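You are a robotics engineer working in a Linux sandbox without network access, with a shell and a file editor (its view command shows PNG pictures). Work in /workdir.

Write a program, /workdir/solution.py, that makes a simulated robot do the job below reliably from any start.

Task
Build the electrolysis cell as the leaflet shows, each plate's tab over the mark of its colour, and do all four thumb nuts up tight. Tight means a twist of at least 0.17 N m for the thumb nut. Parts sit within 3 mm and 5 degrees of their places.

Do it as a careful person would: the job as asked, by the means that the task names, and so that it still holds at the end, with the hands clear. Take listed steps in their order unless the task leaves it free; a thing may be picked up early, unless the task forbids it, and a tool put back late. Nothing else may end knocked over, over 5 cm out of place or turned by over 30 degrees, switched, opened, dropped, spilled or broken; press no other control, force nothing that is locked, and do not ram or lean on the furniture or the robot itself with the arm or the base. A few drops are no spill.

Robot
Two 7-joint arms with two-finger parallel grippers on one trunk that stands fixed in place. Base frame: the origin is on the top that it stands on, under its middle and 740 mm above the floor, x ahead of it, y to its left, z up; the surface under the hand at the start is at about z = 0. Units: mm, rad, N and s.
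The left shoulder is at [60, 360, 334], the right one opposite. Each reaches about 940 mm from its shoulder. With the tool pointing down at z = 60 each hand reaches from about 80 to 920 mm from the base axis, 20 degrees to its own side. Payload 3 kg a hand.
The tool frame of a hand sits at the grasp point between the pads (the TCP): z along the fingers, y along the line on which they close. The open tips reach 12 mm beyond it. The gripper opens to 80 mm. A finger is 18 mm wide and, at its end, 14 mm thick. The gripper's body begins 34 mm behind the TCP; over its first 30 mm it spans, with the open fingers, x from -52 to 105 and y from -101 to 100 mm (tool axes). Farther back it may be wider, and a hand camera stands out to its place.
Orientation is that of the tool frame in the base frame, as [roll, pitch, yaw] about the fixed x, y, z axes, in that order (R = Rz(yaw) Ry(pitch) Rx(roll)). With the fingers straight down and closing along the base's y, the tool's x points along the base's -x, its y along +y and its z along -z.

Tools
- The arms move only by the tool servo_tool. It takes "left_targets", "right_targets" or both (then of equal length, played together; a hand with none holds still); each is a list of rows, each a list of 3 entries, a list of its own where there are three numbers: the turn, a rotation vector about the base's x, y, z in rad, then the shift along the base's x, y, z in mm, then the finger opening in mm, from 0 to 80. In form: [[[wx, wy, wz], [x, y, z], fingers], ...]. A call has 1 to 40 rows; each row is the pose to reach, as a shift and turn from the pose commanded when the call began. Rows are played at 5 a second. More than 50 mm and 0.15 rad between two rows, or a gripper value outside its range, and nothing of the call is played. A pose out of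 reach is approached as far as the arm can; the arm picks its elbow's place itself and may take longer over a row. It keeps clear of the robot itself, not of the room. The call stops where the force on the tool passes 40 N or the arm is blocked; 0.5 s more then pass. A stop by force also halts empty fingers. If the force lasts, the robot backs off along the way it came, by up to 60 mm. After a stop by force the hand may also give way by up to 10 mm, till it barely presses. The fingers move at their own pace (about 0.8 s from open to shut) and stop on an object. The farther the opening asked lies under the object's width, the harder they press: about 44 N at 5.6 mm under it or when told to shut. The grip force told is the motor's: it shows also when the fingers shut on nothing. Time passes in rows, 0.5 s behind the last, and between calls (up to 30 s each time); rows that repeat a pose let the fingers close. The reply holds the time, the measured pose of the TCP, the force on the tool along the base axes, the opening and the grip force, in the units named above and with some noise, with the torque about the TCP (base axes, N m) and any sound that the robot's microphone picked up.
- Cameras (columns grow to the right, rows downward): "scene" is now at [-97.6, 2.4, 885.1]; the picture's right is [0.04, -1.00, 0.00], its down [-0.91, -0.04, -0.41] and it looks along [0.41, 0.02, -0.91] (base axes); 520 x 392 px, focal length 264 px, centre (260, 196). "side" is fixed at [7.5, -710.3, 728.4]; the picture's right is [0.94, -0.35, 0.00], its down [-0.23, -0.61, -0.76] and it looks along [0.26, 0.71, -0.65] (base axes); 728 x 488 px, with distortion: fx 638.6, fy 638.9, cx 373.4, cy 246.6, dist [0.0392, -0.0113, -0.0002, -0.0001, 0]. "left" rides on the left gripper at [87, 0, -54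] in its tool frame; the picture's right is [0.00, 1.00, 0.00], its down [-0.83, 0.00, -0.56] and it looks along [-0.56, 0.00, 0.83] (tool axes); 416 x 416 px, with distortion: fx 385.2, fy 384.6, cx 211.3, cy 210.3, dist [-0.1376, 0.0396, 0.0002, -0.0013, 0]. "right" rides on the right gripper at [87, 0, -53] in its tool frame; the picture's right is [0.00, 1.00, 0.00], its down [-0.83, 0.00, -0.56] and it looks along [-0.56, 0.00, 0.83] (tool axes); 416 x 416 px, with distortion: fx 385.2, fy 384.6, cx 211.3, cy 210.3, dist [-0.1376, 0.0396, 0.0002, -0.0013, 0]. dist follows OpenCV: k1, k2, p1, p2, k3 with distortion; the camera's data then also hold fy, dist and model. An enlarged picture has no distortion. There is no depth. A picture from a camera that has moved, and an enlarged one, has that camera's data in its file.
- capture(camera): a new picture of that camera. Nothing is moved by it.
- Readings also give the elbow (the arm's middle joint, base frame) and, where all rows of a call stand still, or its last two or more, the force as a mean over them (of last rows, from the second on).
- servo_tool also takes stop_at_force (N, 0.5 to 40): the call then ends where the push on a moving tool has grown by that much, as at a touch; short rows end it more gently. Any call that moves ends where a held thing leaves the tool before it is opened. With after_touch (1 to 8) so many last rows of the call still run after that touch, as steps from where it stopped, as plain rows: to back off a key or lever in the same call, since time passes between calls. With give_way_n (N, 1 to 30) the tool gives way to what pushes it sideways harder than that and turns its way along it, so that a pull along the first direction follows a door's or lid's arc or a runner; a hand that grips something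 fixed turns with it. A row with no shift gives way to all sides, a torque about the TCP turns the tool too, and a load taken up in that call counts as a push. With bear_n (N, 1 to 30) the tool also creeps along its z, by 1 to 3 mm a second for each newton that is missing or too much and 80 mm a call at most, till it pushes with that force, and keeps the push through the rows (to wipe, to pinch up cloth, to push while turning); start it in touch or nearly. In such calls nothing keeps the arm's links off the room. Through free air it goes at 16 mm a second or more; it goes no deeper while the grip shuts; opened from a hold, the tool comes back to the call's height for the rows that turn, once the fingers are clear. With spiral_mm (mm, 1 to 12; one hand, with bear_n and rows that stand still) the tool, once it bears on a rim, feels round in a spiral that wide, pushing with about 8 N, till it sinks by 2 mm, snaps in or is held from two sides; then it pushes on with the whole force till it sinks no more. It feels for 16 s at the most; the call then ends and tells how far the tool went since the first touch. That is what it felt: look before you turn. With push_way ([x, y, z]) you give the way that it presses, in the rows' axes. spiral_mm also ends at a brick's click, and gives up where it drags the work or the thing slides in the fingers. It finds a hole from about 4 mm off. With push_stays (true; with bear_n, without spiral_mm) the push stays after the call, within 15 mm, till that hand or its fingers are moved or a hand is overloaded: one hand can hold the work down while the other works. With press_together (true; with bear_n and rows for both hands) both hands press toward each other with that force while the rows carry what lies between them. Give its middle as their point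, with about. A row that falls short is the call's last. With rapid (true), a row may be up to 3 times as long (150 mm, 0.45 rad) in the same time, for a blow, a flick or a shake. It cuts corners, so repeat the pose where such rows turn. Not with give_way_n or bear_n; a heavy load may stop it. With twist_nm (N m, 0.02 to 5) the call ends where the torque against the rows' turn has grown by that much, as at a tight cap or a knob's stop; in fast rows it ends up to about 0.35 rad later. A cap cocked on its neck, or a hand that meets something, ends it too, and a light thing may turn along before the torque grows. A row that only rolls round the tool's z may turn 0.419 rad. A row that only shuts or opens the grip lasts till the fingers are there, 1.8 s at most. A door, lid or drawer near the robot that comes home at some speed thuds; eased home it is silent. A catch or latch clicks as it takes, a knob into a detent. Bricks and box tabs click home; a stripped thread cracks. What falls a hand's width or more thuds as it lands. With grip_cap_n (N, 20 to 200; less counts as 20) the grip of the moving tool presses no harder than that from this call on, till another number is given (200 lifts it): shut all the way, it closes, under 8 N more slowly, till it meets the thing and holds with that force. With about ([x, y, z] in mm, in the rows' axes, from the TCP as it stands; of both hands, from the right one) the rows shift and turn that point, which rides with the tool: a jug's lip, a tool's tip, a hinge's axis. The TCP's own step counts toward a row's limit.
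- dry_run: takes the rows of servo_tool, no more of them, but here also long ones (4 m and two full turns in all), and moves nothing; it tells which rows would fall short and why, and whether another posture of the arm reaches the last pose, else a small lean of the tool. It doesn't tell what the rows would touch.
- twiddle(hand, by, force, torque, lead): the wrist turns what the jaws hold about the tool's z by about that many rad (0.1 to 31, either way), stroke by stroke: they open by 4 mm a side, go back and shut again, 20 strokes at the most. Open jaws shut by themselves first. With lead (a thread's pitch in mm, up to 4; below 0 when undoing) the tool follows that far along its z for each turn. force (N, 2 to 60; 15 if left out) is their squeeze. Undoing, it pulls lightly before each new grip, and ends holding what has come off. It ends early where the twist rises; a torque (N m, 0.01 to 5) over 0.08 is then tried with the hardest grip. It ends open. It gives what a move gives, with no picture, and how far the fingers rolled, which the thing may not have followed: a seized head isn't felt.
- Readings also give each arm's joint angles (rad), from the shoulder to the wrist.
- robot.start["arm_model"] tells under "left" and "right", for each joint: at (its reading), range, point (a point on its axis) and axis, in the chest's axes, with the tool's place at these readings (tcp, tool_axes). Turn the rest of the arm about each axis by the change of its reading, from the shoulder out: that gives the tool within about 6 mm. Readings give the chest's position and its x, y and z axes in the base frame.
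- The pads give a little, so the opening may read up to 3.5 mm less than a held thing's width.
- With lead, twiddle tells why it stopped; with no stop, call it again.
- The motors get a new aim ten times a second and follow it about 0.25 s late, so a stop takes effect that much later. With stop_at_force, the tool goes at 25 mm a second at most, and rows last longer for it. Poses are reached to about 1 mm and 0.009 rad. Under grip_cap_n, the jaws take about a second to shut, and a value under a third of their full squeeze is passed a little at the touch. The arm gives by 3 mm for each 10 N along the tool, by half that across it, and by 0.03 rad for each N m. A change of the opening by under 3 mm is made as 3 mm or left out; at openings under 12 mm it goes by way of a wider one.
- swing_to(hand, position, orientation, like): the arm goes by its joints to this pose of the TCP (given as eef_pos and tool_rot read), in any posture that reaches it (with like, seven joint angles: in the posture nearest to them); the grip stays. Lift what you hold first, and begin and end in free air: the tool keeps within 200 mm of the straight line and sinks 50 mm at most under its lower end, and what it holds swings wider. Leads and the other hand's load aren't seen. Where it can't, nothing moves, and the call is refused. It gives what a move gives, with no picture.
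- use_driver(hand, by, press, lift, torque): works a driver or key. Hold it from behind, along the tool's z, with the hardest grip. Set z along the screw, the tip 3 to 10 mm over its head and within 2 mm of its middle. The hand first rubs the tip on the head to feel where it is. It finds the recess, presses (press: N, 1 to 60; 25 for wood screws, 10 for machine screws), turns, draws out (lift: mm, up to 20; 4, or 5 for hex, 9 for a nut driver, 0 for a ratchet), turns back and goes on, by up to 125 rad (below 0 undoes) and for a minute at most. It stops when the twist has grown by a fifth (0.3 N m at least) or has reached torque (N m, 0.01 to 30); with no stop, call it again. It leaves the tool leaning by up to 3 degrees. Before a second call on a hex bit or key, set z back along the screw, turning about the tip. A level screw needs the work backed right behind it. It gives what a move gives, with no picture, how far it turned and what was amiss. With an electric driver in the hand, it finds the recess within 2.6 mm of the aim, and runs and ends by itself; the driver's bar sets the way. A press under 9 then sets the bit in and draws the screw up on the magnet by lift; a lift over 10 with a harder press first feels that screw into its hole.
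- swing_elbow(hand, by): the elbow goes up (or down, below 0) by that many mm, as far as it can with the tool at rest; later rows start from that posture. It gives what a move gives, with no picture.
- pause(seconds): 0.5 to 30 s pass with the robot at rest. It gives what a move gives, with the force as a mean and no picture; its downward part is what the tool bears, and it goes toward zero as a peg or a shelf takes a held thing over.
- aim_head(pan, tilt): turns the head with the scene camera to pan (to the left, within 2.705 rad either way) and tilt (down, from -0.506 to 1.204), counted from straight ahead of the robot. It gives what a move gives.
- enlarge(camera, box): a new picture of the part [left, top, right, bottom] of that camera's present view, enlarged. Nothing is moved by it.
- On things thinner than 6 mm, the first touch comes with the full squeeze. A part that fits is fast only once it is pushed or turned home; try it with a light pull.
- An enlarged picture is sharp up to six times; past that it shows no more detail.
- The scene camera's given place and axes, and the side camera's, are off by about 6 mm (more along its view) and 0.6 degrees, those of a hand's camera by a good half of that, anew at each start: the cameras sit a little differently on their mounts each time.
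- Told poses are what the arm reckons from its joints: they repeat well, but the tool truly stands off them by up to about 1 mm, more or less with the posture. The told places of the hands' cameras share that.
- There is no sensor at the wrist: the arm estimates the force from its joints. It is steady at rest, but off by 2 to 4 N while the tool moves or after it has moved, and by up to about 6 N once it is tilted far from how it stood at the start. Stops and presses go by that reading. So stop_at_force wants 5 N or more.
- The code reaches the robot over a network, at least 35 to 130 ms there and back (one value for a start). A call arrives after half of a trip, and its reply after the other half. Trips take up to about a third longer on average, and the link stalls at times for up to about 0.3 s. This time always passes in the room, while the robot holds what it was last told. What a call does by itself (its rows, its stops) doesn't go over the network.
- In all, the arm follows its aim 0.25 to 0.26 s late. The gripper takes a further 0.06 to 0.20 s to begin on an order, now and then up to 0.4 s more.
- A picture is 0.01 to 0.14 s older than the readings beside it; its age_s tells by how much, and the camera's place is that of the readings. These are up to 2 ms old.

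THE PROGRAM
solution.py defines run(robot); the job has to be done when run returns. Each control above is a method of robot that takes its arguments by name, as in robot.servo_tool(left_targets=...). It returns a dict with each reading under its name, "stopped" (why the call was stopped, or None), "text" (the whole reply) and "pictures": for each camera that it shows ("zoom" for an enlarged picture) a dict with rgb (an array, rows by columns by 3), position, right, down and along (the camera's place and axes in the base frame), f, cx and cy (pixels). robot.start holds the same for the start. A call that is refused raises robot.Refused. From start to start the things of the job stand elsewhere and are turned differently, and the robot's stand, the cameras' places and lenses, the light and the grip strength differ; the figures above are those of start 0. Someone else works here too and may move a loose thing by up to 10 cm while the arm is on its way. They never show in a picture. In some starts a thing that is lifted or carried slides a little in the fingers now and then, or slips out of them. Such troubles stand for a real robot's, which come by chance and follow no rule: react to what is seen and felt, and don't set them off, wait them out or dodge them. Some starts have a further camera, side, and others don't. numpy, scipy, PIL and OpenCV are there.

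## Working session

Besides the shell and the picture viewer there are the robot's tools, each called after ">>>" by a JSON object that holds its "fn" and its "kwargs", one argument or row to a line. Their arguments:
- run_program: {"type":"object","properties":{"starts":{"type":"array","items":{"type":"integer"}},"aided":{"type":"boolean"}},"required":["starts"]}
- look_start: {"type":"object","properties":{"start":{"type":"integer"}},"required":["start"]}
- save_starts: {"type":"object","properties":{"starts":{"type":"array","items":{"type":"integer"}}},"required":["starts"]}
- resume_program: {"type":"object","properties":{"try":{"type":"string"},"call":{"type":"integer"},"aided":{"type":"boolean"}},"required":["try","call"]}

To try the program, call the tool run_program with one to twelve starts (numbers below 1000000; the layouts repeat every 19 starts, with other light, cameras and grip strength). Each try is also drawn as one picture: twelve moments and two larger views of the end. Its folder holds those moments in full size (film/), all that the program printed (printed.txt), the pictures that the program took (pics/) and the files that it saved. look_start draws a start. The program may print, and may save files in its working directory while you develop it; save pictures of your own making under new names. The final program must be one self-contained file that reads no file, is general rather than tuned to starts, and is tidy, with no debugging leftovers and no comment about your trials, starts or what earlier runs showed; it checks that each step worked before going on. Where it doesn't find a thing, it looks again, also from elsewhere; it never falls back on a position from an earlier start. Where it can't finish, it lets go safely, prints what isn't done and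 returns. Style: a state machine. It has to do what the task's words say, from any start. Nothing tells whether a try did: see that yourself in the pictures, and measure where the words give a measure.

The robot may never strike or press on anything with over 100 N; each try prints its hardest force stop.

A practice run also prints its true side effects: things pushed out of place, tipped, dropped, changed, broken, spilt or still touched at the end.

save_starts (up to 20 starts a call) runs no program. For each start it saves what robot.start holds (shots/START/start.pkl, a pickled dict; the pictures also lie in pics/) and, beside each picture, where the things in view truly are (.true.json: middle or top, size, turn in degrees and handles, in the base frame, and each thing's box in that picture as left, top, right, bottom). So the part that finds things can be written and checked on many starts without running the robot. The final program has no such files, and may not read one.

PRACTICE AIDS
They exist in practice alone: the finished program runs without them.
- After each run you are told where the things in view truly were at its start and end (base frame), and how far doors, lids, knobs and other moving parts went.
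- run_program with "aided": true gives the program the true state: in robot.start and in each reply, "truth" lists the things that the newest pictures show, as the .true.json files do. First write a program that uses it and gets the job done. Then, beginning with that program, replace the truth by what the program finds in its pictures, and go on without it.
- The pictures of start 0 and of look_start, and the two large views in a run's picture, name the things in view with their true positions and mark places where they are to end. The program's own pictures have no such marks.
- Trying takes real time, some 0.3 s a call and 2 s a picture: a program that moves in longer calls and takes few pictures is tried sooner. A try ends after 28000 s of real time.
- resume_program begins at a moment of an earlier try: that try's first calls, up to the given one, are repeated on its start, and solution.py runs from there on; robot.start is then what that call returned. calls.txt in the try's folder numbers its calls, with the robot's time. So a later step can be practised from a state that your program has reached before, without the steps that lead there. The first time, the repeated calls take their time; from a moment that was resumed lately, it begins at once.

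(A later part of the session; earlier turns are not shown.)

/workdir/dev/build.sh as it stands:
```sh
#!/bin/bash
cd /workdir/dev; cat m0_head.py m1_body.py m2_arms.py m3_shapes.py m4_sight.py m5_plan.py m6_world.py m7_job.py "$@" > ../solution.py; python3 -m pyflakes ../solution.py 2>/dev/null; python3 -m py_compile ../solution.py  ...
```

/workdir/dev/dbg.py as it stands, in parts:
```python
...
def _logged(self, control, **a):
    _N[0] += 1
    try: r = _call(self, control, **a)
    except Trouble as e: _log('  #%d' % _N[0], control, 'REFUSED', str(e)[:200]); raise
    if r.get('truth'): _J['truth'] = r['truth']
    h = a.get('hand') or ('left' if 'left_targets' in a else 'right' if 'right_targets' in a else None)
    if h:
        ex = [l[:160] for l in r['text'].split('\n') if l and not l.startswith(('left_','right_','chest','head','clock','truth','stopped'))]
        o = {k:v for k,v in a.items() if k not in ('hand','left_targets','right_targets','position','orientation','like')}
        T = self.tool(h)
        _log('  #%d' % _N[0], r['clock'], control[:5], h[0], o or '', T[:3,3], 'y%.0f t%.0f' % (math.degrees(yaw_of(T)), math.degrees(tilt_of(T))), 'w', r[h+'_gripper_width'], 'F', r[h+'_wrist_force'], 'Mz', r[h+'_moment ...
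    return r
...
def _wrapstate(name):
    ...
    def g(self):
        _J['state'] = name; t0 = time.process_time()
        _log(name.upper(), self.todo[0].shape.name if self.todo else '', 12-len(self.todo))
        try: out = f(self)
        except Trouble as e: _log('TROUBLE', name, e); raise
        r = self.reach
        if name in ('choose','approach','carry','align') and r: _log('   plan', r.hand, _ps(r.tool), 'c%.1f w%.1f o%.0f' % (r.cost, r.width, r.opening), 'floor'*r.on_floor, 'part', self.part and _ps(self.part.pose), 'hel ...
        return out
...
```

```bash
cd /workdir; sed -i "s/'floor'\*r.on_floor/'floor'*int(r.on_floor)/" dev/dbg.py; cut -c1-200 runs/019_start9/log.txt | head -170; wc -l dev/m*.py
```

```text
CLEAR_VIEW gasket 0
  #1 1.4 servo l  [484.1 314.3 436.9] y-180 t0 w 80.0 F [0.8, 1.7, 0.5] Mz -0.03  ["left joints allow a turn about the tool's z of: [4.712, -2.094]"]
  #2 2.7 servo r  [ 468.8 -164.4  412.7] y180 t0 w 80.0 F [0.2, -0.3, -1.3] Mz 0.0  ["right joints allow a turn about the tool's z of: [1.745, -4.189]"]
FIND_CELL gasket 0
  #3 4.8 swing l  [431.8 244.8 821.9] y112 t34 w 80.0 F [0.9, 0.6, -1.5] Mz -0.07  
  #4 7.2 swing r  [ 432.2 -244.6  822.1] y-112 t34 w 80.0 F [-1.2, 0.0, -0.7] Mz 0.02  
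    search leaflet (517.6 130.1 3.1 y3 t0) 0.76 
    search leaflet (514.2 143.8 3.8 y-2 t0) 0.50 
    search cell base (159.3 121.8 9.4 y-175 t0) 0.80  err[ 0.3 -2.2  9.4] tt0
    search cell base (537.9 300.7 -1.6 y30 t0) 0.23  err[378.9 176.7  -1.6] tt0
CALIBRATE gasket 0
  #13 13.9 swing l  [180.  105.6 275.1] y-114 t0 w 80.0 F [0.8, 0.5, -1.7] Mz -0.08  
  #14 15.1 swing l  [179.9 105.7 184.8] y-114 t0 w 80.0 F [1.3, -0.5, 0.4] Mz 0.11  
  look 0 l
  #17 22.1 swing l  [179.5 105.2 184.5] y24 t0 w 80.0 F [1.8, 0.0, -0.6] Mz -0.06  
  look 1 l
  #20 25.8 swing l  [232.5  73.1 185. ] y-45 t0 w 80.0 F [1.9, 1.2, 1.0] Mz 0.05  
  look 2 l
  #23 29.1 servo l  [162.9 102.2 125.2] y-45 t0 w 80.0 F [1.4, 0.0, -0.5] Mz 0.08  ["left joints allow a turn about the tool's z of: [0.175, -5.585]"]
  look 3 l
    locate cell base (158.0 122.8 -2.2 y-174 t0) 0.62  err[-1.  -1.2 -2.2] tt0
    fit cell base (158.8 123.7 -0.0 y-175 t0) 0.84  err[-0.2 -0.3 -0. ] tt0
    fit cell base (158.8 123.7 -0.0 y-175 t0) 0.84  err[-0.2 -0.3 -0. ] tt0
CALIBRATE gasket 0
  #26 34.9 swing l  [557.1 311.  347.6] y129 t1 w 80.0 F [0.5, -0.1, -1.8] Mz 0.04  
  #27 37.7 swing l  [432.8 245.  821.5] y112 t34 w 80.0 F [1.0, -0.3, 0.6] Mz 0.16  
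  #28 39.9 swing r  [183.2 123.4 274.6] y-69 t0 w 80.0 F [-0.3, -0.2, -0.3] Mz -0.02  
  #29 41.0 swing r  [184.  123.7 185.1] y-69 t0 w 80.0 F [0.6, 1.0, -0.8] Mz 0.0  
  look 4 r
  #32 46.1 swing r  [183.6 123.7 184.6] y69 t0 w 80.0 F [0.8, -0.9, 0.1] Mz -0.05  
  look 5 r
  #35 49.4 swing r  [243.7 139.2 184.9] y-0 t0 w 80.0 F [0.5, 0.1, -1.3] Mz 0.06  
  look 6 r
  #38 51.7 servo r  [173.9 107.7 124.7] y-0 t0 w 80.0 F [0.2, 2.2, 1.7] Mz 0.01  ["right joints allow a turn about the tool's z of: [4.014, -1.92]"]
  look 7 r
    locate cell base (154.2 125.0 1.4 y-174 t1) 0.45  err[-4.8  1.   1.4] tt0
    fit cell base (158.7 123.4 -0.0 y-174 t0) 0.75  err[-0.3 -0.6 -0. ] tt0
    fit cell base (158.7 123.4 -0.0 y-174 t0) 0.75  err[-0.3 -0.6 -0. ] tt0
    search sheet tray (362.5 372.0 0.2 y0 t0) 0.68 
    search bar tray (417.5 -151.5 9.7 y0 t0) 0.75 
    search gasket (261.4 454.6 19.9 y86 t2) 0.83  err[ 0.4  2.6 -0.1] tt0
    search gasket (461.3 297.7 15.8 y-89 t1) 0.78  err[ 6.3  2.7 -4.2] tt0
    search gasket (445.5 463.3 -1.6 y-88 t1) 0.14  err[ -9.5 168.3 -21.6] tt0
    search gasket (284.9 322.1 10.7 y88 t2) 0.13  err[  23.9 -129.9   -9.3] tt0
    search anode plate (367.7 308.7 22.4 y85 t0) 0.83  err[ 0.8 -0.4  2.4] tt0
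    search anode plate (402.4 337.4 -7.5 y-5 t1) 0.26  err[ 35.4  28.4 -27.5] tt0
    search membrane frame (452.1 468.9 -11.9 y-88 t1) 0.81  err[ 14.1  11.9 -17.9] tt0
    search membrane frame (470.8 -153.0 11.3 y-73 t23) 0.38  err[  32.8 -610.     5.3] tt0
    search membrane frame (548.3 -226.8 -4.6 y-16 t22) 0.28  err[ 110.3 -683.8  -10.6] tt0
    search cathode plate (284.8 321.8 11.1 y-92 t2) 0.80  err[ 5.1  4.8 -8.9] tt0
    search cathode plate (142.6 118.3 52.2 y-175 t5) 0.58  err[-137.  -198.7   32.2] tt0
    search cathode plate (288.0 314.2 29.5 y-105 t30) 0.45  err[ 8.4 -2.8  9.5] tt0
    search clamp bar (415.6 -101.0 5.9 y-10 t3) 0.84  err[ 10.6  -4.  -12.1] tt0
    search clamp bar (417.3 -207.9 6.1 y-7 t3) 0.84  err[ 10.3  -6.9 -11.9] tt0
    search clamp bar (409.7 -99.8 22.1 y-10 t11) 0.76  err[ 4.7 -2.8  4.1] tt0
    search thumb nut (528.0 -224.6 21.1 y-1 t3) 0.80  err[-5.  -1.6 13.1] tt0
    search thumb nut (462.4 -151.0 20.6 y-4 t4) 0.79  err[-1.6 -2.   8.6] tt0
    search thumb nut (446.1 124.8 15.9 y-26 t5) 0.79  err[-1.9 -2.2  7.9] tt0
    search thumb nut (250.9 -90.0 19.6 y13 t3) 0.77  err[-3.1 -1.  11.6] tt0
    search thumb nut (437.2 447.6 18.9 y-92 t21) 0.34  err[-10.8 320.6  10.9] tt0
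    search thumb nut (464.7 295.0 3.1 y-0 t19) 0.10  err[ 16.7 168.   -4.9] tt0
    search top block (123.9 -165.5 11.2 y-31 t3) 0.70  err[-1.1 -3.5  2.2] tt0
    search top block (38.5 -1.2 64.3 y-1 t24) 0.52  err[-86.5 160.8  55.3] tt0
    search top block (430.9 372.4 25.5 y-1 t2) 0.43  err[305.9 534.4  16.5] tt0
CHOOSE gasket 0
   plan right (459.3 264.9 26.5 y-179 t180) c2.8 w29.0 o39  part (458.9 296.4 19.5 y-89 t0) held None cpu2
APPROACH gasket 0
  #41 63.8 swing r  [458.6 264.1 136.1] y-179 t0 w 80.0 F [0.1, 0.5, -0.2] Mz 0.08  
  look 8 r
    locate gasket (455.1 294.7 19.0 y-90 t0) 0.80  err[ 0.1 -0.3 -1. ] tt0
    best_fit sheet tray (359.4 368.7 -0.0 y0 t0) 0.55 
    best_fit leaflet (512.9 127.6 -0.0 y3 t0) 0.73  err[ 3.4 -7.1 -0. ] tt0
  #44 67.8 servo r  [458.6 264.1 136.2] y-179 t0 w 39.3 F [0.1, 0.5, -0.2] Mz 0.08  ["right joints allow a turn about the tool's z of: [1.222, -5.061]"]
  #45 68.9 servo r  [454.9 263.4  72.5] y-180 t0 w 39.3 F [0.2, 0.3, 0.3] Mz 0.03  ["right joints allow a turn about the tool's z of: [1.396, -5.061]"]
  look 9 r
    locate gasket (454.7 294.8 19.3 y-90 t0) 0.75  err[-0.3 -0.2 -0.7] tt0
    best_fit sheet tray (358.7 369.2 -0.0 y0 t0) 0.28 
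    best_fit leaflet (514.0 127.6 0.0 y2 t0) 0.59  err[ 4.4 -7.   0. ] tt0
   plan right (454.7 263.2 26.5 y-180 t180) c0.9 w29.0 o39  part (454.5 294.7 19.5 y-90 t0) held None cpu3
GRIP gasket 0
  #48 71.7 servo r  [454.8 263.2  62.1] y-180 t0 w 39.3 F [-0.2, 1.5, 0.1] Mz -0.19  ["right joints allow a turn about the tool's z of: [1.396, -5.061]"]
  #49 73.1 servo r {'stop_at_force': 8.0} [454.9 263.5  40.2] y-180 t0 w 39.3 F [-0.1, -0.6, 0.0] Mz -0.04  ["right joints allow a turn about the tool's z of: [1.222, -5.061]"]
  #50 74.5 servo r {'stop_at_force': 5.0} [455.1 263.5  26.1] y-180 t0 w 39.3 F [0.8, 0.9, 0.4] Mz -0.12  ["right joints allow a turn about the tool's z of: [1.222, -5.061]"]
  #51 75.8 servo r {'grip_cap_n': 20} [455.1 263.5  26. ] y-180 t0 w 26.4 F [0.9, 0.7, 1.0] Mz -0.13  ["right joints allow a turn about the tool's z of: [1.222, -5.061]"]
  #52 77.2 servo r  [454.8 263.   71.7] y-180 t0 w 26.4 F [0.5, -0.5, -1.1] Mz 0.13  ["right joints allow a turn about the tool's z of: [1.396, -5.061]"]
  #53 78.3 servo r  [454.4 262.5 136.6] y-180 t0 w 26.4 F [-0.8, -0.8, -1.6] Mz 0.04  ["right joints allow a turn about the tool's z of: [1.222, -5.061]"]
CARRY gasket 0
  look 10 r
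    best_fit gasket (453.8 295.0 128.8 y-90 t2) 0.62  err[-0.2 -0.  -1.2] tt0
  #56 82.2 swing r  [191.1 126.5 133.3] y-84 t2 w 26.4 F [-0.2, 0.9, 0.8] Mz 0.14  
   plan right (191.0 126.9 43.3 y-84 t178) c0.6 w29.0 o0  part (454.5 294.7 19.5 y-90 t0) held (0.3 32.4 7.7 y-89 t178) cpu0
ALIGN gasket 0
  look 11 r
    best_fit gasket (158.6 123.6 126.3 y6 t2) 0.54  err[-0.4 -0.4 -0.7] tt2
    best_fit cell base (158.5 123.1 0.0 y-174 t0) 0.76  err[-0.5 -0.9  0. ] tt0
  #59 85.0 servo r  [190.8 126.5 101.4] y-84 t1 w 26.0 F [0.2, 0.8, 0.0] Mz -0.04  ["right joints allow a turn about the tool's z of: [2.967, -4.014]"]
  #60 86.9 servo r {'stop_at_force': 8.0} [191.2 126.   76.5] y-85 t1 w 26.0 F [0.6, -0.1, 0.5] Mz -0.09  ["right joints allow a turn about the tool's z of: [2.967, -4.014]"]
  look 12 r
    best_fit gasket (158.3 123.2 66.3 y6 t1) 0.52  err[-0.7  0.2 -0.7] tt1
    best_fit cell base (158.8 123.3 -0.0 y-174 t0) 0.77  err[-0.2 -0.7 -0. ] tt0
   plan right (191.4 125.9 43.0 y-86 t180) c-1.4 w29.0 o0  part (454.5 294.7 19.5 y-90 t0) held (0.0 32.7 9.9 y-91 t180) cpu1
INSERT gasket 0
  #63 89.1 servo r  [191.5 126.   74.2] y-85 t1 w 26.0 F [-0.5, 1.1, 0.7] Mz -0.02  ["right joints allow a turn about the tool's z of: [2.967, -4.014]"]
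  #64 89.8 servo r  [191.3 126.1  74.3] y-85 t1 w 26.0 F [-0.4, 1.1, 0.5] Mz 0.02  ["right joints allow a turn about the tool's z of: [2.967, -4.014]"]
  #65 90.6 servo r  [191.4 126.1  74.3] y-85 t0 w 26.0 F [-0.6, -0.4, 0.6] Mz 0.07  ["right joints allow a turn about the tool's z of: [2.967, -4.014]"]
  #66 91.4 servo r  [191.4 126.1  74.1] y-86 t0 w 26.0 F [-0.7, 1.0, 0.6] Mz 0.08  ["right joints allow a turn about the tool's z of: [2.967, -4.014]"]
  #67 94.1 servo r {'stop_at_force': 12.0} [191.5 126.2  43.7] y-86 t1 w 26.0 F [-0.8, 2.0, 2.8] Mz -0.07  ["right joints allow a turn about the tool's z of: [2.967, -4.014]"]
  #68 95.1 servo r  [191.5 125.9  43.3] y-86 t1 w 37.0 F [-0.3, -0.7, 1.6] Mz 0.0  ["right joints allow a turn about the tool's z of: [2.967, -4.014]"]
  #69 96.2 servo r  [191.  125.6  68.2] y-86 t1 w 37.0 F [0.6, 0.3, -1.2] Mz 0.01  ["right joints allow a turn about the tool's z of: [2.967, -4.014]"]
  #70 97.4 servo r  [191.1 125.4 133.5] y-86 t1 w 37.0 F [-0.4, 2.2, -1.6] Mz -0.1  ["right joints allow a turn about the tool's z of: [2.443, -4.014]"]
CHECK gasket 0
  look 13 r
    best_fit cell base (158.7 123.2 0.0 y-174 t0) 0.75  err[-0.3 -0.8  0. ] tt0
    best_fit gasket (159.1 123.6 30.8 y5 t0) 0.76  err[ 0.1 -0.4 -1.2] tt0
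CHOOSE anode plate 1
   plan right (368.6 301.8 23.0 y-95 t180) c1.4 w56.0 o66  part (369.3 309.7 19.5 y85 t0) held None cpu0
APPROACH anode plate 1
  #73 101.5 swing r  [368.  300.8 132.7] y-95 t0 w 37.0 F [0.2, -1.1, 0.3] Mz -0.07  
  look 14 r
    locate anode plate (367.4 308.7 19.0 y85 t0) 0.78  err[ 0.5 -0.3 -1. ] tt0
    locate cathode plate (276.8 319.8 13.6 y-93 t2) 0.57  err[-2.8  2.8 -6.4] tt0
    best_fit sheet tray (359.8 368.4 0.1 y0 t0) 0.38 
  #76 104.4 servo r  [368.1 301.3 132.9] y-95 t0 w 66.0 F [-0.2, 0.3, -0.1] Mz -0.09  ["right joints allow a turn about the tool's z of: [2.618, -3.665]"]
  #77 105.6 servo r  [367.4 301.2  68.7] y-95 t0 w 66.0 F [0.3, 0.2, 0.2] Mz -0.11  ["right joints allow a turn about the tool's z of: [2.618, -3.665]"]
  look 15 r
    locate anode plate (367.5 308.7 18.8 y85 t0) 0.79  err[ 0.6 -0.3 -1.2] tt0
    best_fit sheet tray (361.0 368.8 -0.0 y-1 t0) 0.29 
   plan right (366.7 300.1 23.0 y-95 t180) c-0.1 w56.0 o66  part (367.4 308.0 19.5 y85 t0) held None cpu1
GRIP anode plate 1
  #80 108.0 servo r  [367.2 299.8  57.9] y-95 t0 w 66.0 F [0.3, 0.4, -0.4] Mz 0.02  ["right joints allow a turn about the tool's z of: [2.793, -3.665]"]
  #81 109.4 servo r {'stop_at_force': 8.0} [366.9 300.1  37. ] y-95 t0 w 66.0 F [0.3, 0.4, 0.9] Mz -0.23  ["right joints allow a turn about the tool's z of: [2.793, -3.665]"]
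  #82 110.8 servo r {'stop_at_force': 5.0} [366.8 299.8  23.2] y-95 t0 w 66.0 F [-1.3, 0.1, 1.1] Mz 0.11  ["right joints allow a turn about the tool's z of: [2.793, -3.665]"]
  #83 112.1 servo r {'grip_cap_n': 20} [366.4 300.3  22.8] y-95 t0 w 55.3 F [0.2, 0.2, -0.8] Mz 0.04  ["right joints allow a turn about the tool's z of: [2.793, -3.665]"]
  #84 113.5 servo r  [366.3 300.1  67.7] y-95 t0 w 51.1 F [0.5, 0.0, -0.7] Mz -0.12  ["right joints allow a turn about the tool's z of: [2.793, -3.665]"]
  #85 114.2 servo r  [366.7 299.9  71.9] y-95 t0 w 35.4 F [0.0, -0.2, 1.1] Mz 0.02 stopped in row 1 (right hand): the held thing left the tool; the comma ["right joints allow a turn about the tool's z
TROUBLE grip the part slipped out of the fingers
RECOVER anode plate 1
  #86 115.3 servo r  [366.9 299.4  71.5] y-95 t0 w 64.3 F [0.7, 0.4, 0.3] Mz -0.1  ["right joints allow a turn about the tool's z of: [2.793, -3.665]"]
  #87 116.5 servo r  [367.2 300.  106.5] y-95 t0 w 64.3 F [-0.2, -0.4, 0.4] Mz 0.13  ["right joints allow a turn about the tool's z of: [2.793, -3.665]"]
  #88 117.2 servo r  [366.8 300.  130.6] y-95 t0 w 64.3 F [0.5, 0.2, -0.2] Mz -0.06  ["right joints allow a turn about the tool's z of: [2.618, -3.665]"]
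CHOOSE anode plate 1
   plan right (366.7 300.1 23.0 y-95 t180) c-0.1 w56.0 o66  part None held None cpu0
SURVEY anode plate 1
  #89 118.2 swing r  [366.6 299.8 220.1] y-95 t0 w 64.3 F [1.2, 1.1, -0.2] Mz -0.14  
  #90 120.9 swing r  [ 431.6 -245.6  821.9] y-112 t34 w 64.3 F [-0.1, -0.3, 0.5] Mz -0.08  
    search anode plate (363.8 307.6 22.5 y84 t0) 0.84  err[ 1.1 -0.4  2.5] tt0
    search anode plate (39.7 -4.4 71.9 y-176 t20) 0.20  err[-323.  -312.4   51.9] tt0
CHOOSE anode plate 1
   plan right (364.6 300.7 23.0 y84 t180) c2.4 w56.0 o66  part (365.4 308.6 19.5 y84 t0) held None cpu1
APPROACH anode plate 1
  #99 128.5 swing r  [363.6 299.7 223.2] y84 t0 w 64.3 F [-1.1, 1.0, -0.2] Mz -0.12  
  #100 129.4 swing r  [364.2 300.3 133.1] y84 t0 w 64.3 F [0.5, -0.6, -0.8] Mz -0.02  
  look 16 r
    locate anode plate (362.5 307.6 19.0 y84 t0) 0.75  err[-0.3 -0.5 -1. ] tt0
    best_fit sheet tray (359.9 369.8 -0.0 y0 t0) 0.48 
  #103 131.8 servo r  [364.4 300.1 132.9] y84 t0 w 64.3 F [0.5, -0.8, -0.3] Mz -0.01  ["right joints allow a turn about the tool's z of: [5.934, -0.524]"]
  #104 133.0 servo r  [361.9 308.1  67.8] y84 t0 w 64.3 F [2.1, 0.3, -0.4] Mz 0.04  ["right joints allow a turn about the tool's z of: [5.934, -0.524]"]
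  look 17 r
    locate anode plate (362.6 307.8 18.9 y84 t0) 0.76  err[-0.1 -0.2 -1.1] tt0
    best_fit sheet tray (360.5 370.5 -0.0 y0 t0) 0.32 
   plan right (362.7 308.3 23.0 y84 t180) c-0.2 w56.0 o66  part (362.7 308.3 19.5 y84 t0) held None cpu1
GRIP anode plate 1
  #107 135.4 servo r  [362.3 307.9  58. ] y84 t0 w 64.3 F [2.6, -0.9, 0.3] Mz -0.05  ["right joints allow a turn about the tool's z of: [5.934, -0.524]"]
  #108 136.8 servo r {'stop_at_force': 8.0} [362.6 308.6  36.6] y84 t0 w 64.3 F [-1.1, 0.5, 0.6] Mz -0.09  ["right joints allow a turn about the tool's z of: [5.934, -0.524]"]
  #109 138.3 servo r {'stop_at_force': 5.0} [363.2 308.2  23.6] y85 t0 w 64.3 F [0.8, -0.3, -1.8] Mz 0.08  ["right joints allow a turn about the tool's z of: [5.934, -0.524]"]
  #110 139.4 servo r {'grip_cap_n': 20} [362.9 308.1  22.7] y84 t0 w 55.4 F [0.5, 0.3, -0.7] Mz 0.11  ["right joints allow a turn about the tool's z of: [5.934, -0.524]"]
  #111 140.8 servo r  [362.9 307.5  68.1] y84 t0 w 55.4 F [0.8, 0.1, -2.0] Mz -0.03  ["right joints allow a turn about the tool's z of: [5.934, -0.524]"]
  #112 141.9 servo r  [362.3 307.5 132.6] y85 t0 w 55.4 F [-0.1, 2.2, -1.5] Mz -0.04  ["right joints allow a turn about the tool's z of: [5.934, -0.524]"]
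CARRY anode plate 1
  look 18 r
   86 dev/m0_head.py
  268 dev/m1_body.py
  127 dev/m2_arms.py
  277 dev/m3_shapes.py
  289 dev/m4_sight.py
  307 dev/m5_plan.py
  204 dev/m6_world.py
  382 dev/m7_job.py
   14 dev/mont.py
 1954 total
```

```bash
cd /workdir; sed -i "s/l.startswith(('left_','right_','chest','head','clock','truth','stopped'))/l.startswith(('left','right','chest','head','clock','truth','stopped'))/" dev/dbg.py; dev/build.sh dbg.py
```

```text
2011 ../solution.py
```

>>> {"fn": "run_program", "kwargs": {
  "starts": [6,9,4,12,14,16],
  "aided": true
}}

```text
start 6: the program ran to its end; ended at 470 s after 351 calls; force stops 0; side effects: none; picture: runs/020_start6/film.png
truly, at the start (base frame, mm): cell base middle [366.0, -7.0, 40.0], turned 6.0 degrees; cell gasket middle [255.0, 352.0, 20.0], turned -91.0 degrees; anode plate middle [360.0, 207.0, 20.0], turned -90.0 degrees; membrane frame middle [357.0, 341.0, 20.0], turned -75.0 degrees; cathode plate middle [278.0, 200.0, 20.0], turned -90.0 degrees; cell gasket middle [463.0, 202.0, 20.0], turned -83.0 degrees; top cell block middle [236.0, -293.0, 9.0], turned -161.0 degrees; clamp bar middle [401.0, -225.0, 18.0], turned -93.0 degrees; clamp bar middle [404.0, -279.0, 18.0], turned -90.0 degrees; thumb nut middle [404.0, -353.0, 12.0], turned -84.0 degrees; thumb nut middle [222.0, 21.0, 8.0], turned -98.0 degrees; thumb nut middle [313.0, -118.0, 8.0], turned 138.0 degrees; thumb nut middle [490.0, -177.0, 12.0], turned 70.0 degrees; leaflet middle [627.0, -19.0, 133.0], turned -88.0 degrees
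truly, at the end (base frame, mm): cell base middle [366.0, -7.0, 40.0], turned 6.0 degrees; cell gasket middle [365.0, -7.0, 45.0], turned -174.0 degrees; anode plate middle [354.0, -8.0, 35.0], turned 6.0 degrees; membrane frame middle [366.0, -7.0, 38.0], turned 6.0 degrees; cathode plate middle [378.0, -6.0, 42.0], turned 6.0 degrees; cell gasket middle [366.0, -7.0, 32.0], turned 6.0 degrees; top cell block middle [366.0, -7.0, 55.0], turned -174.0 degrees; clamp bar middle [392.0, -5.0, 68.0], turned 6.0 degrees; clamp bar middle [340.0, -9.0, 68.0], turned -174.0 degrees; thumb nut middle [404.0, -353.0, 12.0], turned -84.0 degrees; thumb nut middle [222.0, 21.0, 8.0], turned -98.0 degrees; thumb nut middle [388.0, 36.0, 85.0], turned 166.0 degrees; thumb nut middle [490.0, -177.0, 12.0], turned 70.0 degrees; leaflet middle [627.0, -19.0, 133.0], turned -88.0 degrees
CHECK 0.26714108181106067 0.8553135086072066 0.0026337209087968078
CHECK 0.7188049901994608 5.329335922087376 0.017387845624062877
APPROACH: the left arm has no clear way
APPROACH: the left arm has no clear way
APPROACH: the left arm has no clear way
APPROACH: the left arm has no clear way
APPROACH: the left arm has no clear way
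APPROACH: the left arm has no clear way
APPROACH: the left arm has no clear way
APPROACH: the left arm has no clear way
APPROACH: the left arm has no clear way
APPROACH: the left arm has no clear way
APPROACH: the left arm has no clear way
APPROACH: the left arm has no clear way
FINISH: the left arm has no clear way
Not done: the thumb nut is not on; the thumb nut is not on; the thumb nut is not on; a thumb nut is not tight

start 9: the program ran to its end; ended at 503 s after 426 calls; force stops 0; side effects: pem nut0 is still touched; picture: runs/020_start9/film.png
truly, at the start (base frame, mm): cell base middle [159.0, 124.0, 40.0], turned -175.0 degrees; cell gasket middle [261.0, 452.0, 20.0], turned -94.0 degrees; anode plate middle [368.0, 321.0, 20.0], turned -95.0 degrees; membrane frame middle [438.0, 457.0, 6.0], turned -89.0 degrees; cathode plate middle [279.0, 305.0, 20.0], turned -93.0 degrees; cell gasket middle [455.0, 295.0, 20.0], turned -90.0 degrees; top cell block middle [125.0, -162.0, 9.0], turned -31.0 degrees; clamp bar middle [405.0, -97.0, 18.0], turned -100.0 degrees; clamp bar middle [407.0, -201.0, 18.0], turned -97.0 degrees; thumb nut middle [254.0, -89.0, 8.0], turned -172.0 degrees; thumb nut middle [448.0, 127.0, 8.0], turned 137.0 degrees; thumb nut middle [533.0, -223.0, 8.0], turned 172.0 degrees; thumb nut middle [464.0, -149.0, 12.0], turned -2.0 degrees; leaflet middle [606.0, 138.0, 133.0], turned -88.0 degrees
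truly, at the end (base frame, mm): cell base middle [159.0, 124.0, 40.0], turned -175.0 degrees; cell gasket middle [158.0, 124.0, 45.0], turned -174.0 degrees; anode plate middle [170.0, 125.0, 35.0], turned -174.0 degrees; membrane frame middle [158.0, 124.0, 38.0], turned 6.0 degrees; cathode plate middle [146.0, 123.0, 42.0], turned -174.0 degrees; cell gasket middle [158.0, 123.0, 32.0], turned 5.0 degrees; top cell block middle [158.0, 123.0, 55.0], turned -174.0 degrees; clamp bar middle [185.0, 125.0, 68.0], turned -174.0 degrees; clamp bar middle [133.0, 120.0, 68.0], turned 6.0 degrees; thumb nut middle [436.0, -245.0, 817.0], turned -180.0 degrees; thumb nut middle [448.0, 127.0, 8.0], turned 137.0 degrees; thumb nut middle [533.0, -223.0, 8.0], turned 172.0 degrees; thumb nut middle [464.0, -149.0, 12.0], turned -2.0 degrees
GRIP: the part slipped out of the fingers
GRIP: the part slipped out of the fingers
ALIGN: the cell is not where it was
ALIGN: the cell is not where it was
ALIGN: the cell is not where it was
ALIGN: the cell is not where it was
ALIGN: the cell is not where it was
ALIGN: the cell is not where it was
ALIGN: the cell is not where it was
ALIGN: the cell is not where it was
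ALIGN: the cell is not where it was
ALIGN: the cell is not where it was
ALIGN: the cell is not where it was
ALIGN: the cell is not where it was
Not done: the thumb nut is not on; the thumb nut is not on; the thumb nut is not on; the thumb nut is not on

start 4: the program ran to its end; ended at 327 s after 247 calls; force stops 1, the hardest at 40 N; side effects: none; picture: runs/020_start4/film.png
truly, at the start (base frame, mm): cell base middle [301.0, 121.0, 40.0], turned 138.0 degrees; cell gasket middle [293.0, 455.0, 16.0], turned -87.0 degrees; anode plate middle [370.0, 308.0, 20.0], turned -94.0 degrees; membrane frame middle [441.0, 456.0, 6.0], turned -90.0 degrees; cathode plate middle [286.0, 302.0, 19.0], turned -92.0 degrees; cell gasket middle [451.0, 294.0, 20.0], turned -90.0 degrees; top cell block middle [469.0, 141.0, 9.0], turned -78.0 degrees; clamp bar middle [434.0, -140.0, 15.0], turned -91.0 degrees; clamp bar middle [412.0, -185.0, 18.0], turned -88.0 degrees; thumb nut middle [182.0, -226.0, 8.0], turned 40.0 degrees; thumb nut middle [122.0, -71.0, 8.0], turned 172.0 degrees; thumb nut middle [236.0, -3.0, 8.0], turned 1.0 degrees; thumb nut middle [422.0, -75.0, 12.0], turned 29.0 degrees; leaflet middle [632.0, 36.0, 133.0], turned -90.0 degrees
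truly, at the end (base frame, mm): cell base middle [301.0, 121.0, 40.0], turned 138.0 degrees; cell gasket middle [293.0, 455.0, 16.0], turned -87.0 degrees; anode plate middle [310.0, 113.0, 35.0], turned 138.0 degrees; membrane frame middle [301.0, 121.0, 38.0], turned 137.0 degrees; cathode plate middle [298.0, 306.0, 15.0], turned -90.0 degrees; cell gasket middle [301.0, 121.0, 32.0], turned -42.0 degrees; top cell block middle [469.0, 141.0, 9.0], turned -78.0 degrees; clamp bar middle [434.0, -140.0, 15.0], turned -91.0 degrees; clamp bar middle [412.0, -185.0, 18.0], turned -88.0 degrees; thumb nut middle [182.0, -226.0, 8.0], turned 40.0 degrees; thumb nut middle [122.0, -71.0, 8.0], turned 172.0 degrees; thumb nut middle [236.0, -3.0, 8.0], turned 1.0 degrees; thumb nut middle [422.0, -75.0, 12.0], turned 29.0 degrees
GRIP: the fingers do not hold the membrane frame
GRIP: the fingers do not hold the cathode plate
GRIP: the fingers do not hold the cathode plate
GRIP: the fingers do not hold the cathode plate
APPROACH: the left arm has no clear way
APPROACH: the left arm has no clear way
APPROACH: the left arm has no clear way
APPROACH: the left arm has no clear way
APPROACH: the left arm has no clear way
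APPROACH: the left arm has no clear way
APPROACH: the left arm has no clear way
APPROACH: the left arm has no clear way
APPROACH: the left arm has no clear way
Not done: the cathode plate is not on; the gasket is not on; the top block is not on; the clamp bar is not on; the clamp bar is not on; the thumb nut is not on; the thumb nut is not on; the thumb nut is not on; the thumb nut is not on

start 12: the program ran to its end; ended at 394 s after 324 calls; force stops 0; side effects: none; picture: runs/020_start12/film.png
truly, at the start (base frame, mm): cell base middle [306.0, 14.0, 40.0], turned -91.0 degrees; cell gasket middle [264.0, 343.0, 20.0], turned -100.0 degrees; anode plate middle [375.0, 215.0, 20.0], turned -89.0 degrees; membrane frame middle [373.0, 341.0, 20.0], turned -87.0 degrees; cathode plate middle [260.0, 209.0, 20.0], turned -94.0 degrees; cell gasket middle [457.0, 196.0, 20.0], turned -84.0 degrees; top cell block middle [150.0, 94.0, 9.0], turned 103.0 degrees; clamp bar middle [390.0, -255.0, 18.0], turned -89.0 degrees; clamp bar middle [421.0, -305.0, 17.0], turned -99.0 degrees; thumb nut middle [422.0, -46.0, 8.0], turned -172.0 degrees; thumb nut middle [139.0, -169.0, 8.0], turned 92.0 degrees; thumb nut middle [491.0, -254.0, 12.0], turned -151.0 degrees; thumb nut middle [533.0, -349.0, 8.0], turned 80.0 degrees; leaflet middle [629.0, 0.0, 133.0], turned -90.0 degrees
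truly, at the end (base frame, mm): cell base middle [306.0, 14.0, 40.0], turned -91.0 degrees; cell gasket middle [305.0, 14.0, 45.0], turned -91.0 degrees; anode plate middle [306.0, 26.0, 35.0], turned -90.0 degrees; membrane frame middle [305.0, 14.0, 38.0], turned -90.0 degrees; cathode plate middle [305.0, 2.0, 42.0], turned -90.0 degrees; cell gasket middle [306.0, 14.0, 32.0], turned -90.0 degrees; top cell block middle [306.0, 14.0, 55.0], turned 89.0 degrees; clamp bar middle [305.0, -12.0, 68.0], turned -91.0 degrees; clamp bar middle [306.0, 40.0, 68.0], turned -91.0 degrees; thumb nut middle [345.0, -12.0, 85.0], turned 21.0 degrees; thumb nut middle [139.0, -169.0, 8.0], turned 92.0 degrees; thumb nut middle [491.0, -254.0, 12.0], turned -151.0 degrees; thumb nut middle [533.0, -349.0, 8.0], turned 80.0 degrees; leaflet middle [629.0, 0.0, 133.0], turned -90.0 degrees
CHECK 0.7324072463037506 5.0428732045096165 0.0021840788696563087
APPROACH: the right arm has no clear way
APPROACH: the right arm has no clear way
APPROACH: the right arm has no clear way
APPROACH: the right arm has no clear way
APPROACH: the right arm has no clear way
APPROACH: the right arm has no clear way
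APPROACH: the right arm has no clear way
APPROACH: the right arm has no clear way
APPROACH: the right arm has no clear way
APPROACH: the right arm has no clear way
APPROACH: the right arm has no clear way
APPROACH: the right arm has no clear way
FINISH: the right arm has no clear way
Not done: the thumb nut is not on; the thumb nut is not on; the thumb nut is not on; a thumb nut is not tight

start 14: the program ran to its end; ended at 262 s after 204 calls; force stops 0; side effects: none; picture: runs/020_start14/film.png
truly, at the start (base frame, mm): cell base middle [422.0, 13.0, 40.0], turned -164.0 degrees; cell gasket middle [286.0, 392.0, 19.0], turned -81.0 degrees; anode plate middle [346.0, 248.0, 20.0], turned -95.0 degrees; membrane frame middle [427.0, 403.0, 6.0], turned -82.0 degrees; cathode plate middle [265.0, 243.0, 20.0], turned -90.0 degrees; cell gasket middle [428.0, 283.0, 14.0], turned -93.0 degrees; top cell block middle [236.0, 28.0, 9.0], turned 53.0 degrees; clamp bar middle [420.0, -141.0, 17.0], turned -85.0 degrees; clamp bar middle [402.0, -255.0, 18.0], turned -99.0 degrees; thumb nut middle [472.0, -360.0, 8.0], turned -19.0 degrees; thumb nut middle [184.0, -158.0, 8.0], turned -148.0 degrees; thumb nut middle [267.0, -94.0, 8.0], turned -171.0 degrees; thumb nut middle [629.0, -259.0, 8.0], turned 95.0 degrees; leaflet middle [629.0, 50.0, 133.0], turned -90.0 degrees
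truly, at the end (base frame, mm): cell base middle [422.0, 13.0, 40.0], turned -164.0 degrees; cell gasket middle [422.0, 13.0, 45.0], turned -164.0 degrees; anode plate middle [433.0, 16.0, 35.0], turned -164.0 degrees; membrane frame middle [423.0, 13.0, 38.0], turned -165.0 degrees; cathode plate middle [410.0, 10.0, 42.0], turned -164.0 degrees; cell gasket middle [422.0, 13.0, 32.0], turned -164.0 degrees; top cell block middle [236.0, 28.0, 9.0], turned 53.0 degrees; clamp bar middle [420.0, -141.0, 17.0], turned -85.0 degrees; clamp bar middle [402.0, -255.0, 18.0], turned -99.0 degrees; thumb nut middle [472.0, -360.0, 8.0], turned -19.0 degrees; thumb nut middle [184.0, -158.0, 8.0], turned -148.0 degrees; thumb nut middle [267.0, -94.0, 8.0], turned -171.0 degrees; thumb nut middle [629.0, -259.0, 8.0], turned 95.0 degrees
APPROACH: the left arm has no clear way
APPROACH: the left arm has no clear way
APPROACH: the left arm has no clear way
APPROACH: the left arm has no clear way
APPROACH: the left arm has no clear way
APPROACH: the left arm has no clear way
APPROACH: the left arm has no clear way
APPROACH: the left arm has no clear way
APPROACH: the left arm has no clear way
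APPROACH: the left arm has no clear way
APPROACH: the left arm has no clear way
APPROACH: the left arm has no clear way
Not done: the top block is not on; the clamp bar is not on; the clamp bar is not on; the thumb nut is not on; the thumb nut is not on; the thumb nut is not on; the thumb nut is not on

start 16: the program ran to its end; ended at 500 s after 434 calls; force stops 0; side effects: pem nut2 is still touched; picture: runs/020_start16/film.png
truly, at the start (base frame, mm): cell base middle [269.0, 108.0, 40.0], turned 150.0 degrees; cell gasket middle [334.0, 441.0, 18.0], turned -75.0 degrees; anode plate middle [369.0, 309.0, 20.0], turned -97.0 degrees; membrane frame middle [437.0, 451.0, 6.0], turned -90.0 degrees; cathode plate middle [265.0, 293.0, 20.0], turned -90.0 degrees; cell gasket middle [456.0, 290.0, 20.0], turned -88.0 degrees; top cell block middle [154.0, -63.0, 9.0], turned -30.0 degrees; clamp bar middle [407.0, -79.0, 8.0], turned -101.0 degrees; clamp bar middle [408.0, -166.0, 18.0], turned -82.0 degrees; thumb nut middle [408.0, 91.0, 8.0], turned -43.0 degrees; thumb nut middle [457.0, 100.0, 8.0], turned 153.0 degrees; thumb nut middle [287.0, -17.0, 8.0], turned 7.0 degrees; thumb nut middle [185.0, -214.0, 8.0], turned 118.0 degrees; leaflet middle [631.0, 75.0, 133.0], turned -89.0 degrees
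truly, at the end (base frame, mm): cell base middle [269.0, 108.0, 40.0], turned 150.0 degrees; cell gasket middle [269.0, 109.0, 45.0], turned -30.0 degrees; anode plate middle [279.0, 102.0, 35.0], turned 151.0 degrees; membrane frame middle [270.0, 108.0, 38.0], turned 151.0 degrees; cathode plate middle [259.0, 115.0, 42.0], turned 151.0 degrees; cell gasket middle [269.0, 108.0, 32.0], turned -30.0 degrees; top cell block middle [270.0, 108.0, 55.0], turned -30.0 degrees; clamp bar middle [247.0, 122.0, 68.0], turned -30.0 degrees; clamp bar middle [292.0, 96.0, 68.0], turned -30.0 degrees; thumb nut middle [408.0, 91.0, 8.0], turned -43.0 degrees; thumb nut middle [457.0, 100.0, 8.0], turned 153.0 degrees; thumb nut middle [438.0, -243.0, 813.0], turned -162.0 degrees; thumb nut middle [185.0, -214.0, 8.0], turned 118.0 degrees
CHECK 0.26425323830379677 0.5459741991815478 0.009775279156857544
ALIGN: the cell is not where it was
ALIGN: the cell is not where it was
ALIGN: the cell is not where it was
ALIGN: the cell is not where it was
ALIGN: the cell is not where it was
ALIGN: the cell is not where it was
ALIGN: the cell is not where it was
ALIGN: the cell is not where it was
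ALIGN: the cell is not where it was
ALIGN: the cell is not where it was
ALIGN: the cell is not where it was
ALIGN: the cell is not where it was
Not done: the thumb nut is not on; the thumb nut is not on; the thumb nut is not on; the thumb nut is not on
```

```bash
cd /workdir; grep -n -A42 "^ALIGN thumb" runs/020_start6/log.txt | cut -c1-230 | head -62; echo; grep -B14 -m1 "TROUBLE approach" runs/020_start14/log.txt | cut -c1-200
```

```text
502:ALIGN thumb nut 8
503-  look 63 l
504-    best_fit thumb nut (387.1 37.0 169.4 y36 t1) 0.60  err[-0.9  1.   0.4] tt1
505-    best_fit cell base (366.2 -6.4 -0.0 y6 t0) 0.70  err[ 0.2  0.6 -0. ] tt0
506-  #333 433.6 servo l  [388.1  34.9 126.8] y156 t0 w 21.4 F [-0.2, 0.0, 0.2] Mz -0.04  
507-  #334 435.3 servo l {'stop_at_force': 8.0} [388.4  34.7 101.1] y156 t0 w 21.4 F [0.1, 1.4, 0.2] Mz 0.13  
508-  look 64 l
509-    best_fit thumb nut (387.7 35.5 94.5 y36 t1) 0.58  err[-0.3  1.5  0.5] tt1
510-    best_fit cell base (366.0 -6.0 0.1 y6 t0) 0.67  err[0.  1.  0.1] tt0
511-   plan left (388.3 35.7 86.2 y156 t180) c-1.5 w24.0 o0  part (312.4 -117.8 7.5 y167 t0) held (0.9 0.5 6.7 y120 t179) cpu1
512-THREAD thumb nut 8
513-  #337 437.8 servo l  [388.3  35.7  96. ] y156 t0 w 21.4 F [1.4, 1.4, 0.7] Mz 0.11  
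514-  #338 438.7 servo l  [388.4  35.7  96.3] y156 t0 w 21.4 F [1.4, 1.5, 0.7] Mz 0.11  
515-  #339 440.2 servo l {'stop_at_force': 5.0} [388.3  35.9  92.6] y156 t0 w 21.4 F [1.2, 0.4, 1.5] Mz 0.01 stopped in row 5 (left hand): the force on the tool changed by as much 
516-  #340 446.2 servo l {'bear_n': 5.0, 'about': [-0.6995250927779466, 0.8360503968296058, -6.739079573041806]} [387.2  36.6  92.1] y-50 t0 w 21.4 F [1.9, -1.9, 4.7] Mz 0.04  
517-  #341 447.7 servo l  [387.1  36.7  92. ] y-51 t0 w 32.5 F [0.9, -0.2, 0.8] Mz 0.05  
518-RUN_DOWN thumb nut 8
519-  #342 448.9 servo l {'stop_at_force': 8.0} [387.8  37.8  75.9] y-50 t0 w 32.3 F [1.3, 1.4, 3.2] Mz -0.08  
520-  #343 449.8 servo l  [387.7  36.6  75.9] y-50 t0 w 32.5 F [2.0, 0.4, 1.5] Mz -0.12  
521-  #344 450.6 servo l  [387.7  36.5  76.9] y-51 t0 w 32.5 F [1.3, 0.4, 1.4] Mz -0.12  
522-  #345 451.5 servo l  [387.8  36.4  76.8] y-51 t0 w 32.5 F [1.3, 0.4, 1.4] Mz -0.12  
523-  #346 452.3 servo l  [387.9  36.6  76.8] y-51 t0 w 32.5 F [0.6, 1.6, 1.0] Mz -0.12  
524-  #347 465.2 twidd l {'by': 6.3, 'lead': 1, 'force': 15, 'torque': 0.07} [386.1  38.6  76.8] y-63 t1 w 38.9 F [0.6, 0.7, 0.1] Mz -0.03 the twist at the wrist rose to the torque asked for ['fingers rolled: 0.14', 'strokes: 2']
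525-  #348 466.5 servo l  [385.8  38.6 101.9] y-63 t1 w 33.9 F [1.1, 0.3, 0.9] Mz -0.08  
526-  #349 469.1 servo l  [388.3  37.5 134.5] y-124 t1 w 33.9 F [0.1, 0.6, 0.5] Mz -0.06  
527-CHECK thumb nut 8
528-  look 65 l
529-    best_fit cell base (364.6 -6.3 -0.0 y6 t0) 0.55  err[-1.4  0.7 -0. ] tt0
530-    best_fit thumb nut (386.3 35.8 84.8 y6 t1) 0.72  err[-1.7 -0.2 -0.2] tt0
531-CHOOSE thumb nut 9
532-   plan right (222.0 21.0 14.5 y-51 t180) c1.3 w24.0 o34  part (222.0 21.0 7.5 y-126 t0) held None cpu4
533-APPROACH thumb nut 9
534-TROUBLE approach the left arm has no clear way
535-RECOVER thumb nut 9
536-CHOOSE thumb nut 9
537-   plan right (222.0 21.0 14.5 y-51 t180) c1.3 w24.0 o34  part (222.0 21.0 7.5 y-126 t0) held None cpu4
538-APPROACH thumb nut 9
539-TROUBLE approach the left arm has no clear way
540-RECOVER thumb nut 9
541-CHOOSE thumb nut 9
542-   plan right (222.0 21.0 14.5 y-51 t180) c1.3 w24.0 o34  part (222.0 21.0 7.5 y-126 t0) held None cpu4
543-APPROACH thumb nut 9
544-TROUBLE approach the left arm has no clear way

  #195 244.2 servo l  [453.6  21.8  73.4] y107 t5 w 26.2 F [-0.9, 0.1, -0.7] Mz -0.02  
  #196 245.0 servo l  [453.2  21.3  73.2] y107 t5 w 26.2 F [-1.0, -0.5, -0.9] Mz 0.0  
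  #197 245.8 servo l  [453.3  21.6  72.9] y107 t5 w 26.2 F [-0.5, -0.3, -0.5] Mz 0.0  
  #198 247.5 servo l {'stop_at_force': 12.0} [453.2  21.3  57.8] y107 t5 w 26.2 F [0.2, -4.0, 1.8] Mz 0.03  
  #199 248.5 servo l  [453.1  22.6  57.6] y107 t5 w 37.4 F [-0.9, -0.9, 0.2] Mz 0.0  
  #200 249.6 servo l  [453.2  22.7  81.7] y107 t5 w 37.4 F [-0.6, -1.9, -0.5] Mz -0.04  
  #201 250.8 servo l  [452.4  22.6 147.4] y107 t5 w 37.4 F [-1.0, 0.9, -1.4] Mz -0.13  
CHECK gasket 4
  look 37 l
    best_fit cell base (421.6 13.4 -0.0 y-164 t0) 0.78  err[-0.4  0.4 -0. ] tt0
    best_fit gasket (421.5 12.7 43.9 y-164 t1) 0.78  err[-0.5 -0.3 -1.1] tt0
CHOOSE top block 5
   plan left (61.0 -1.5 33.9 y-0 t150) c4.3 w56.0 o66  part (51.5 -1.4 33.5 y-0 t30) held None cpu1
APPROACH top block 5
TROUBLE approach the left arm has no clear way
```

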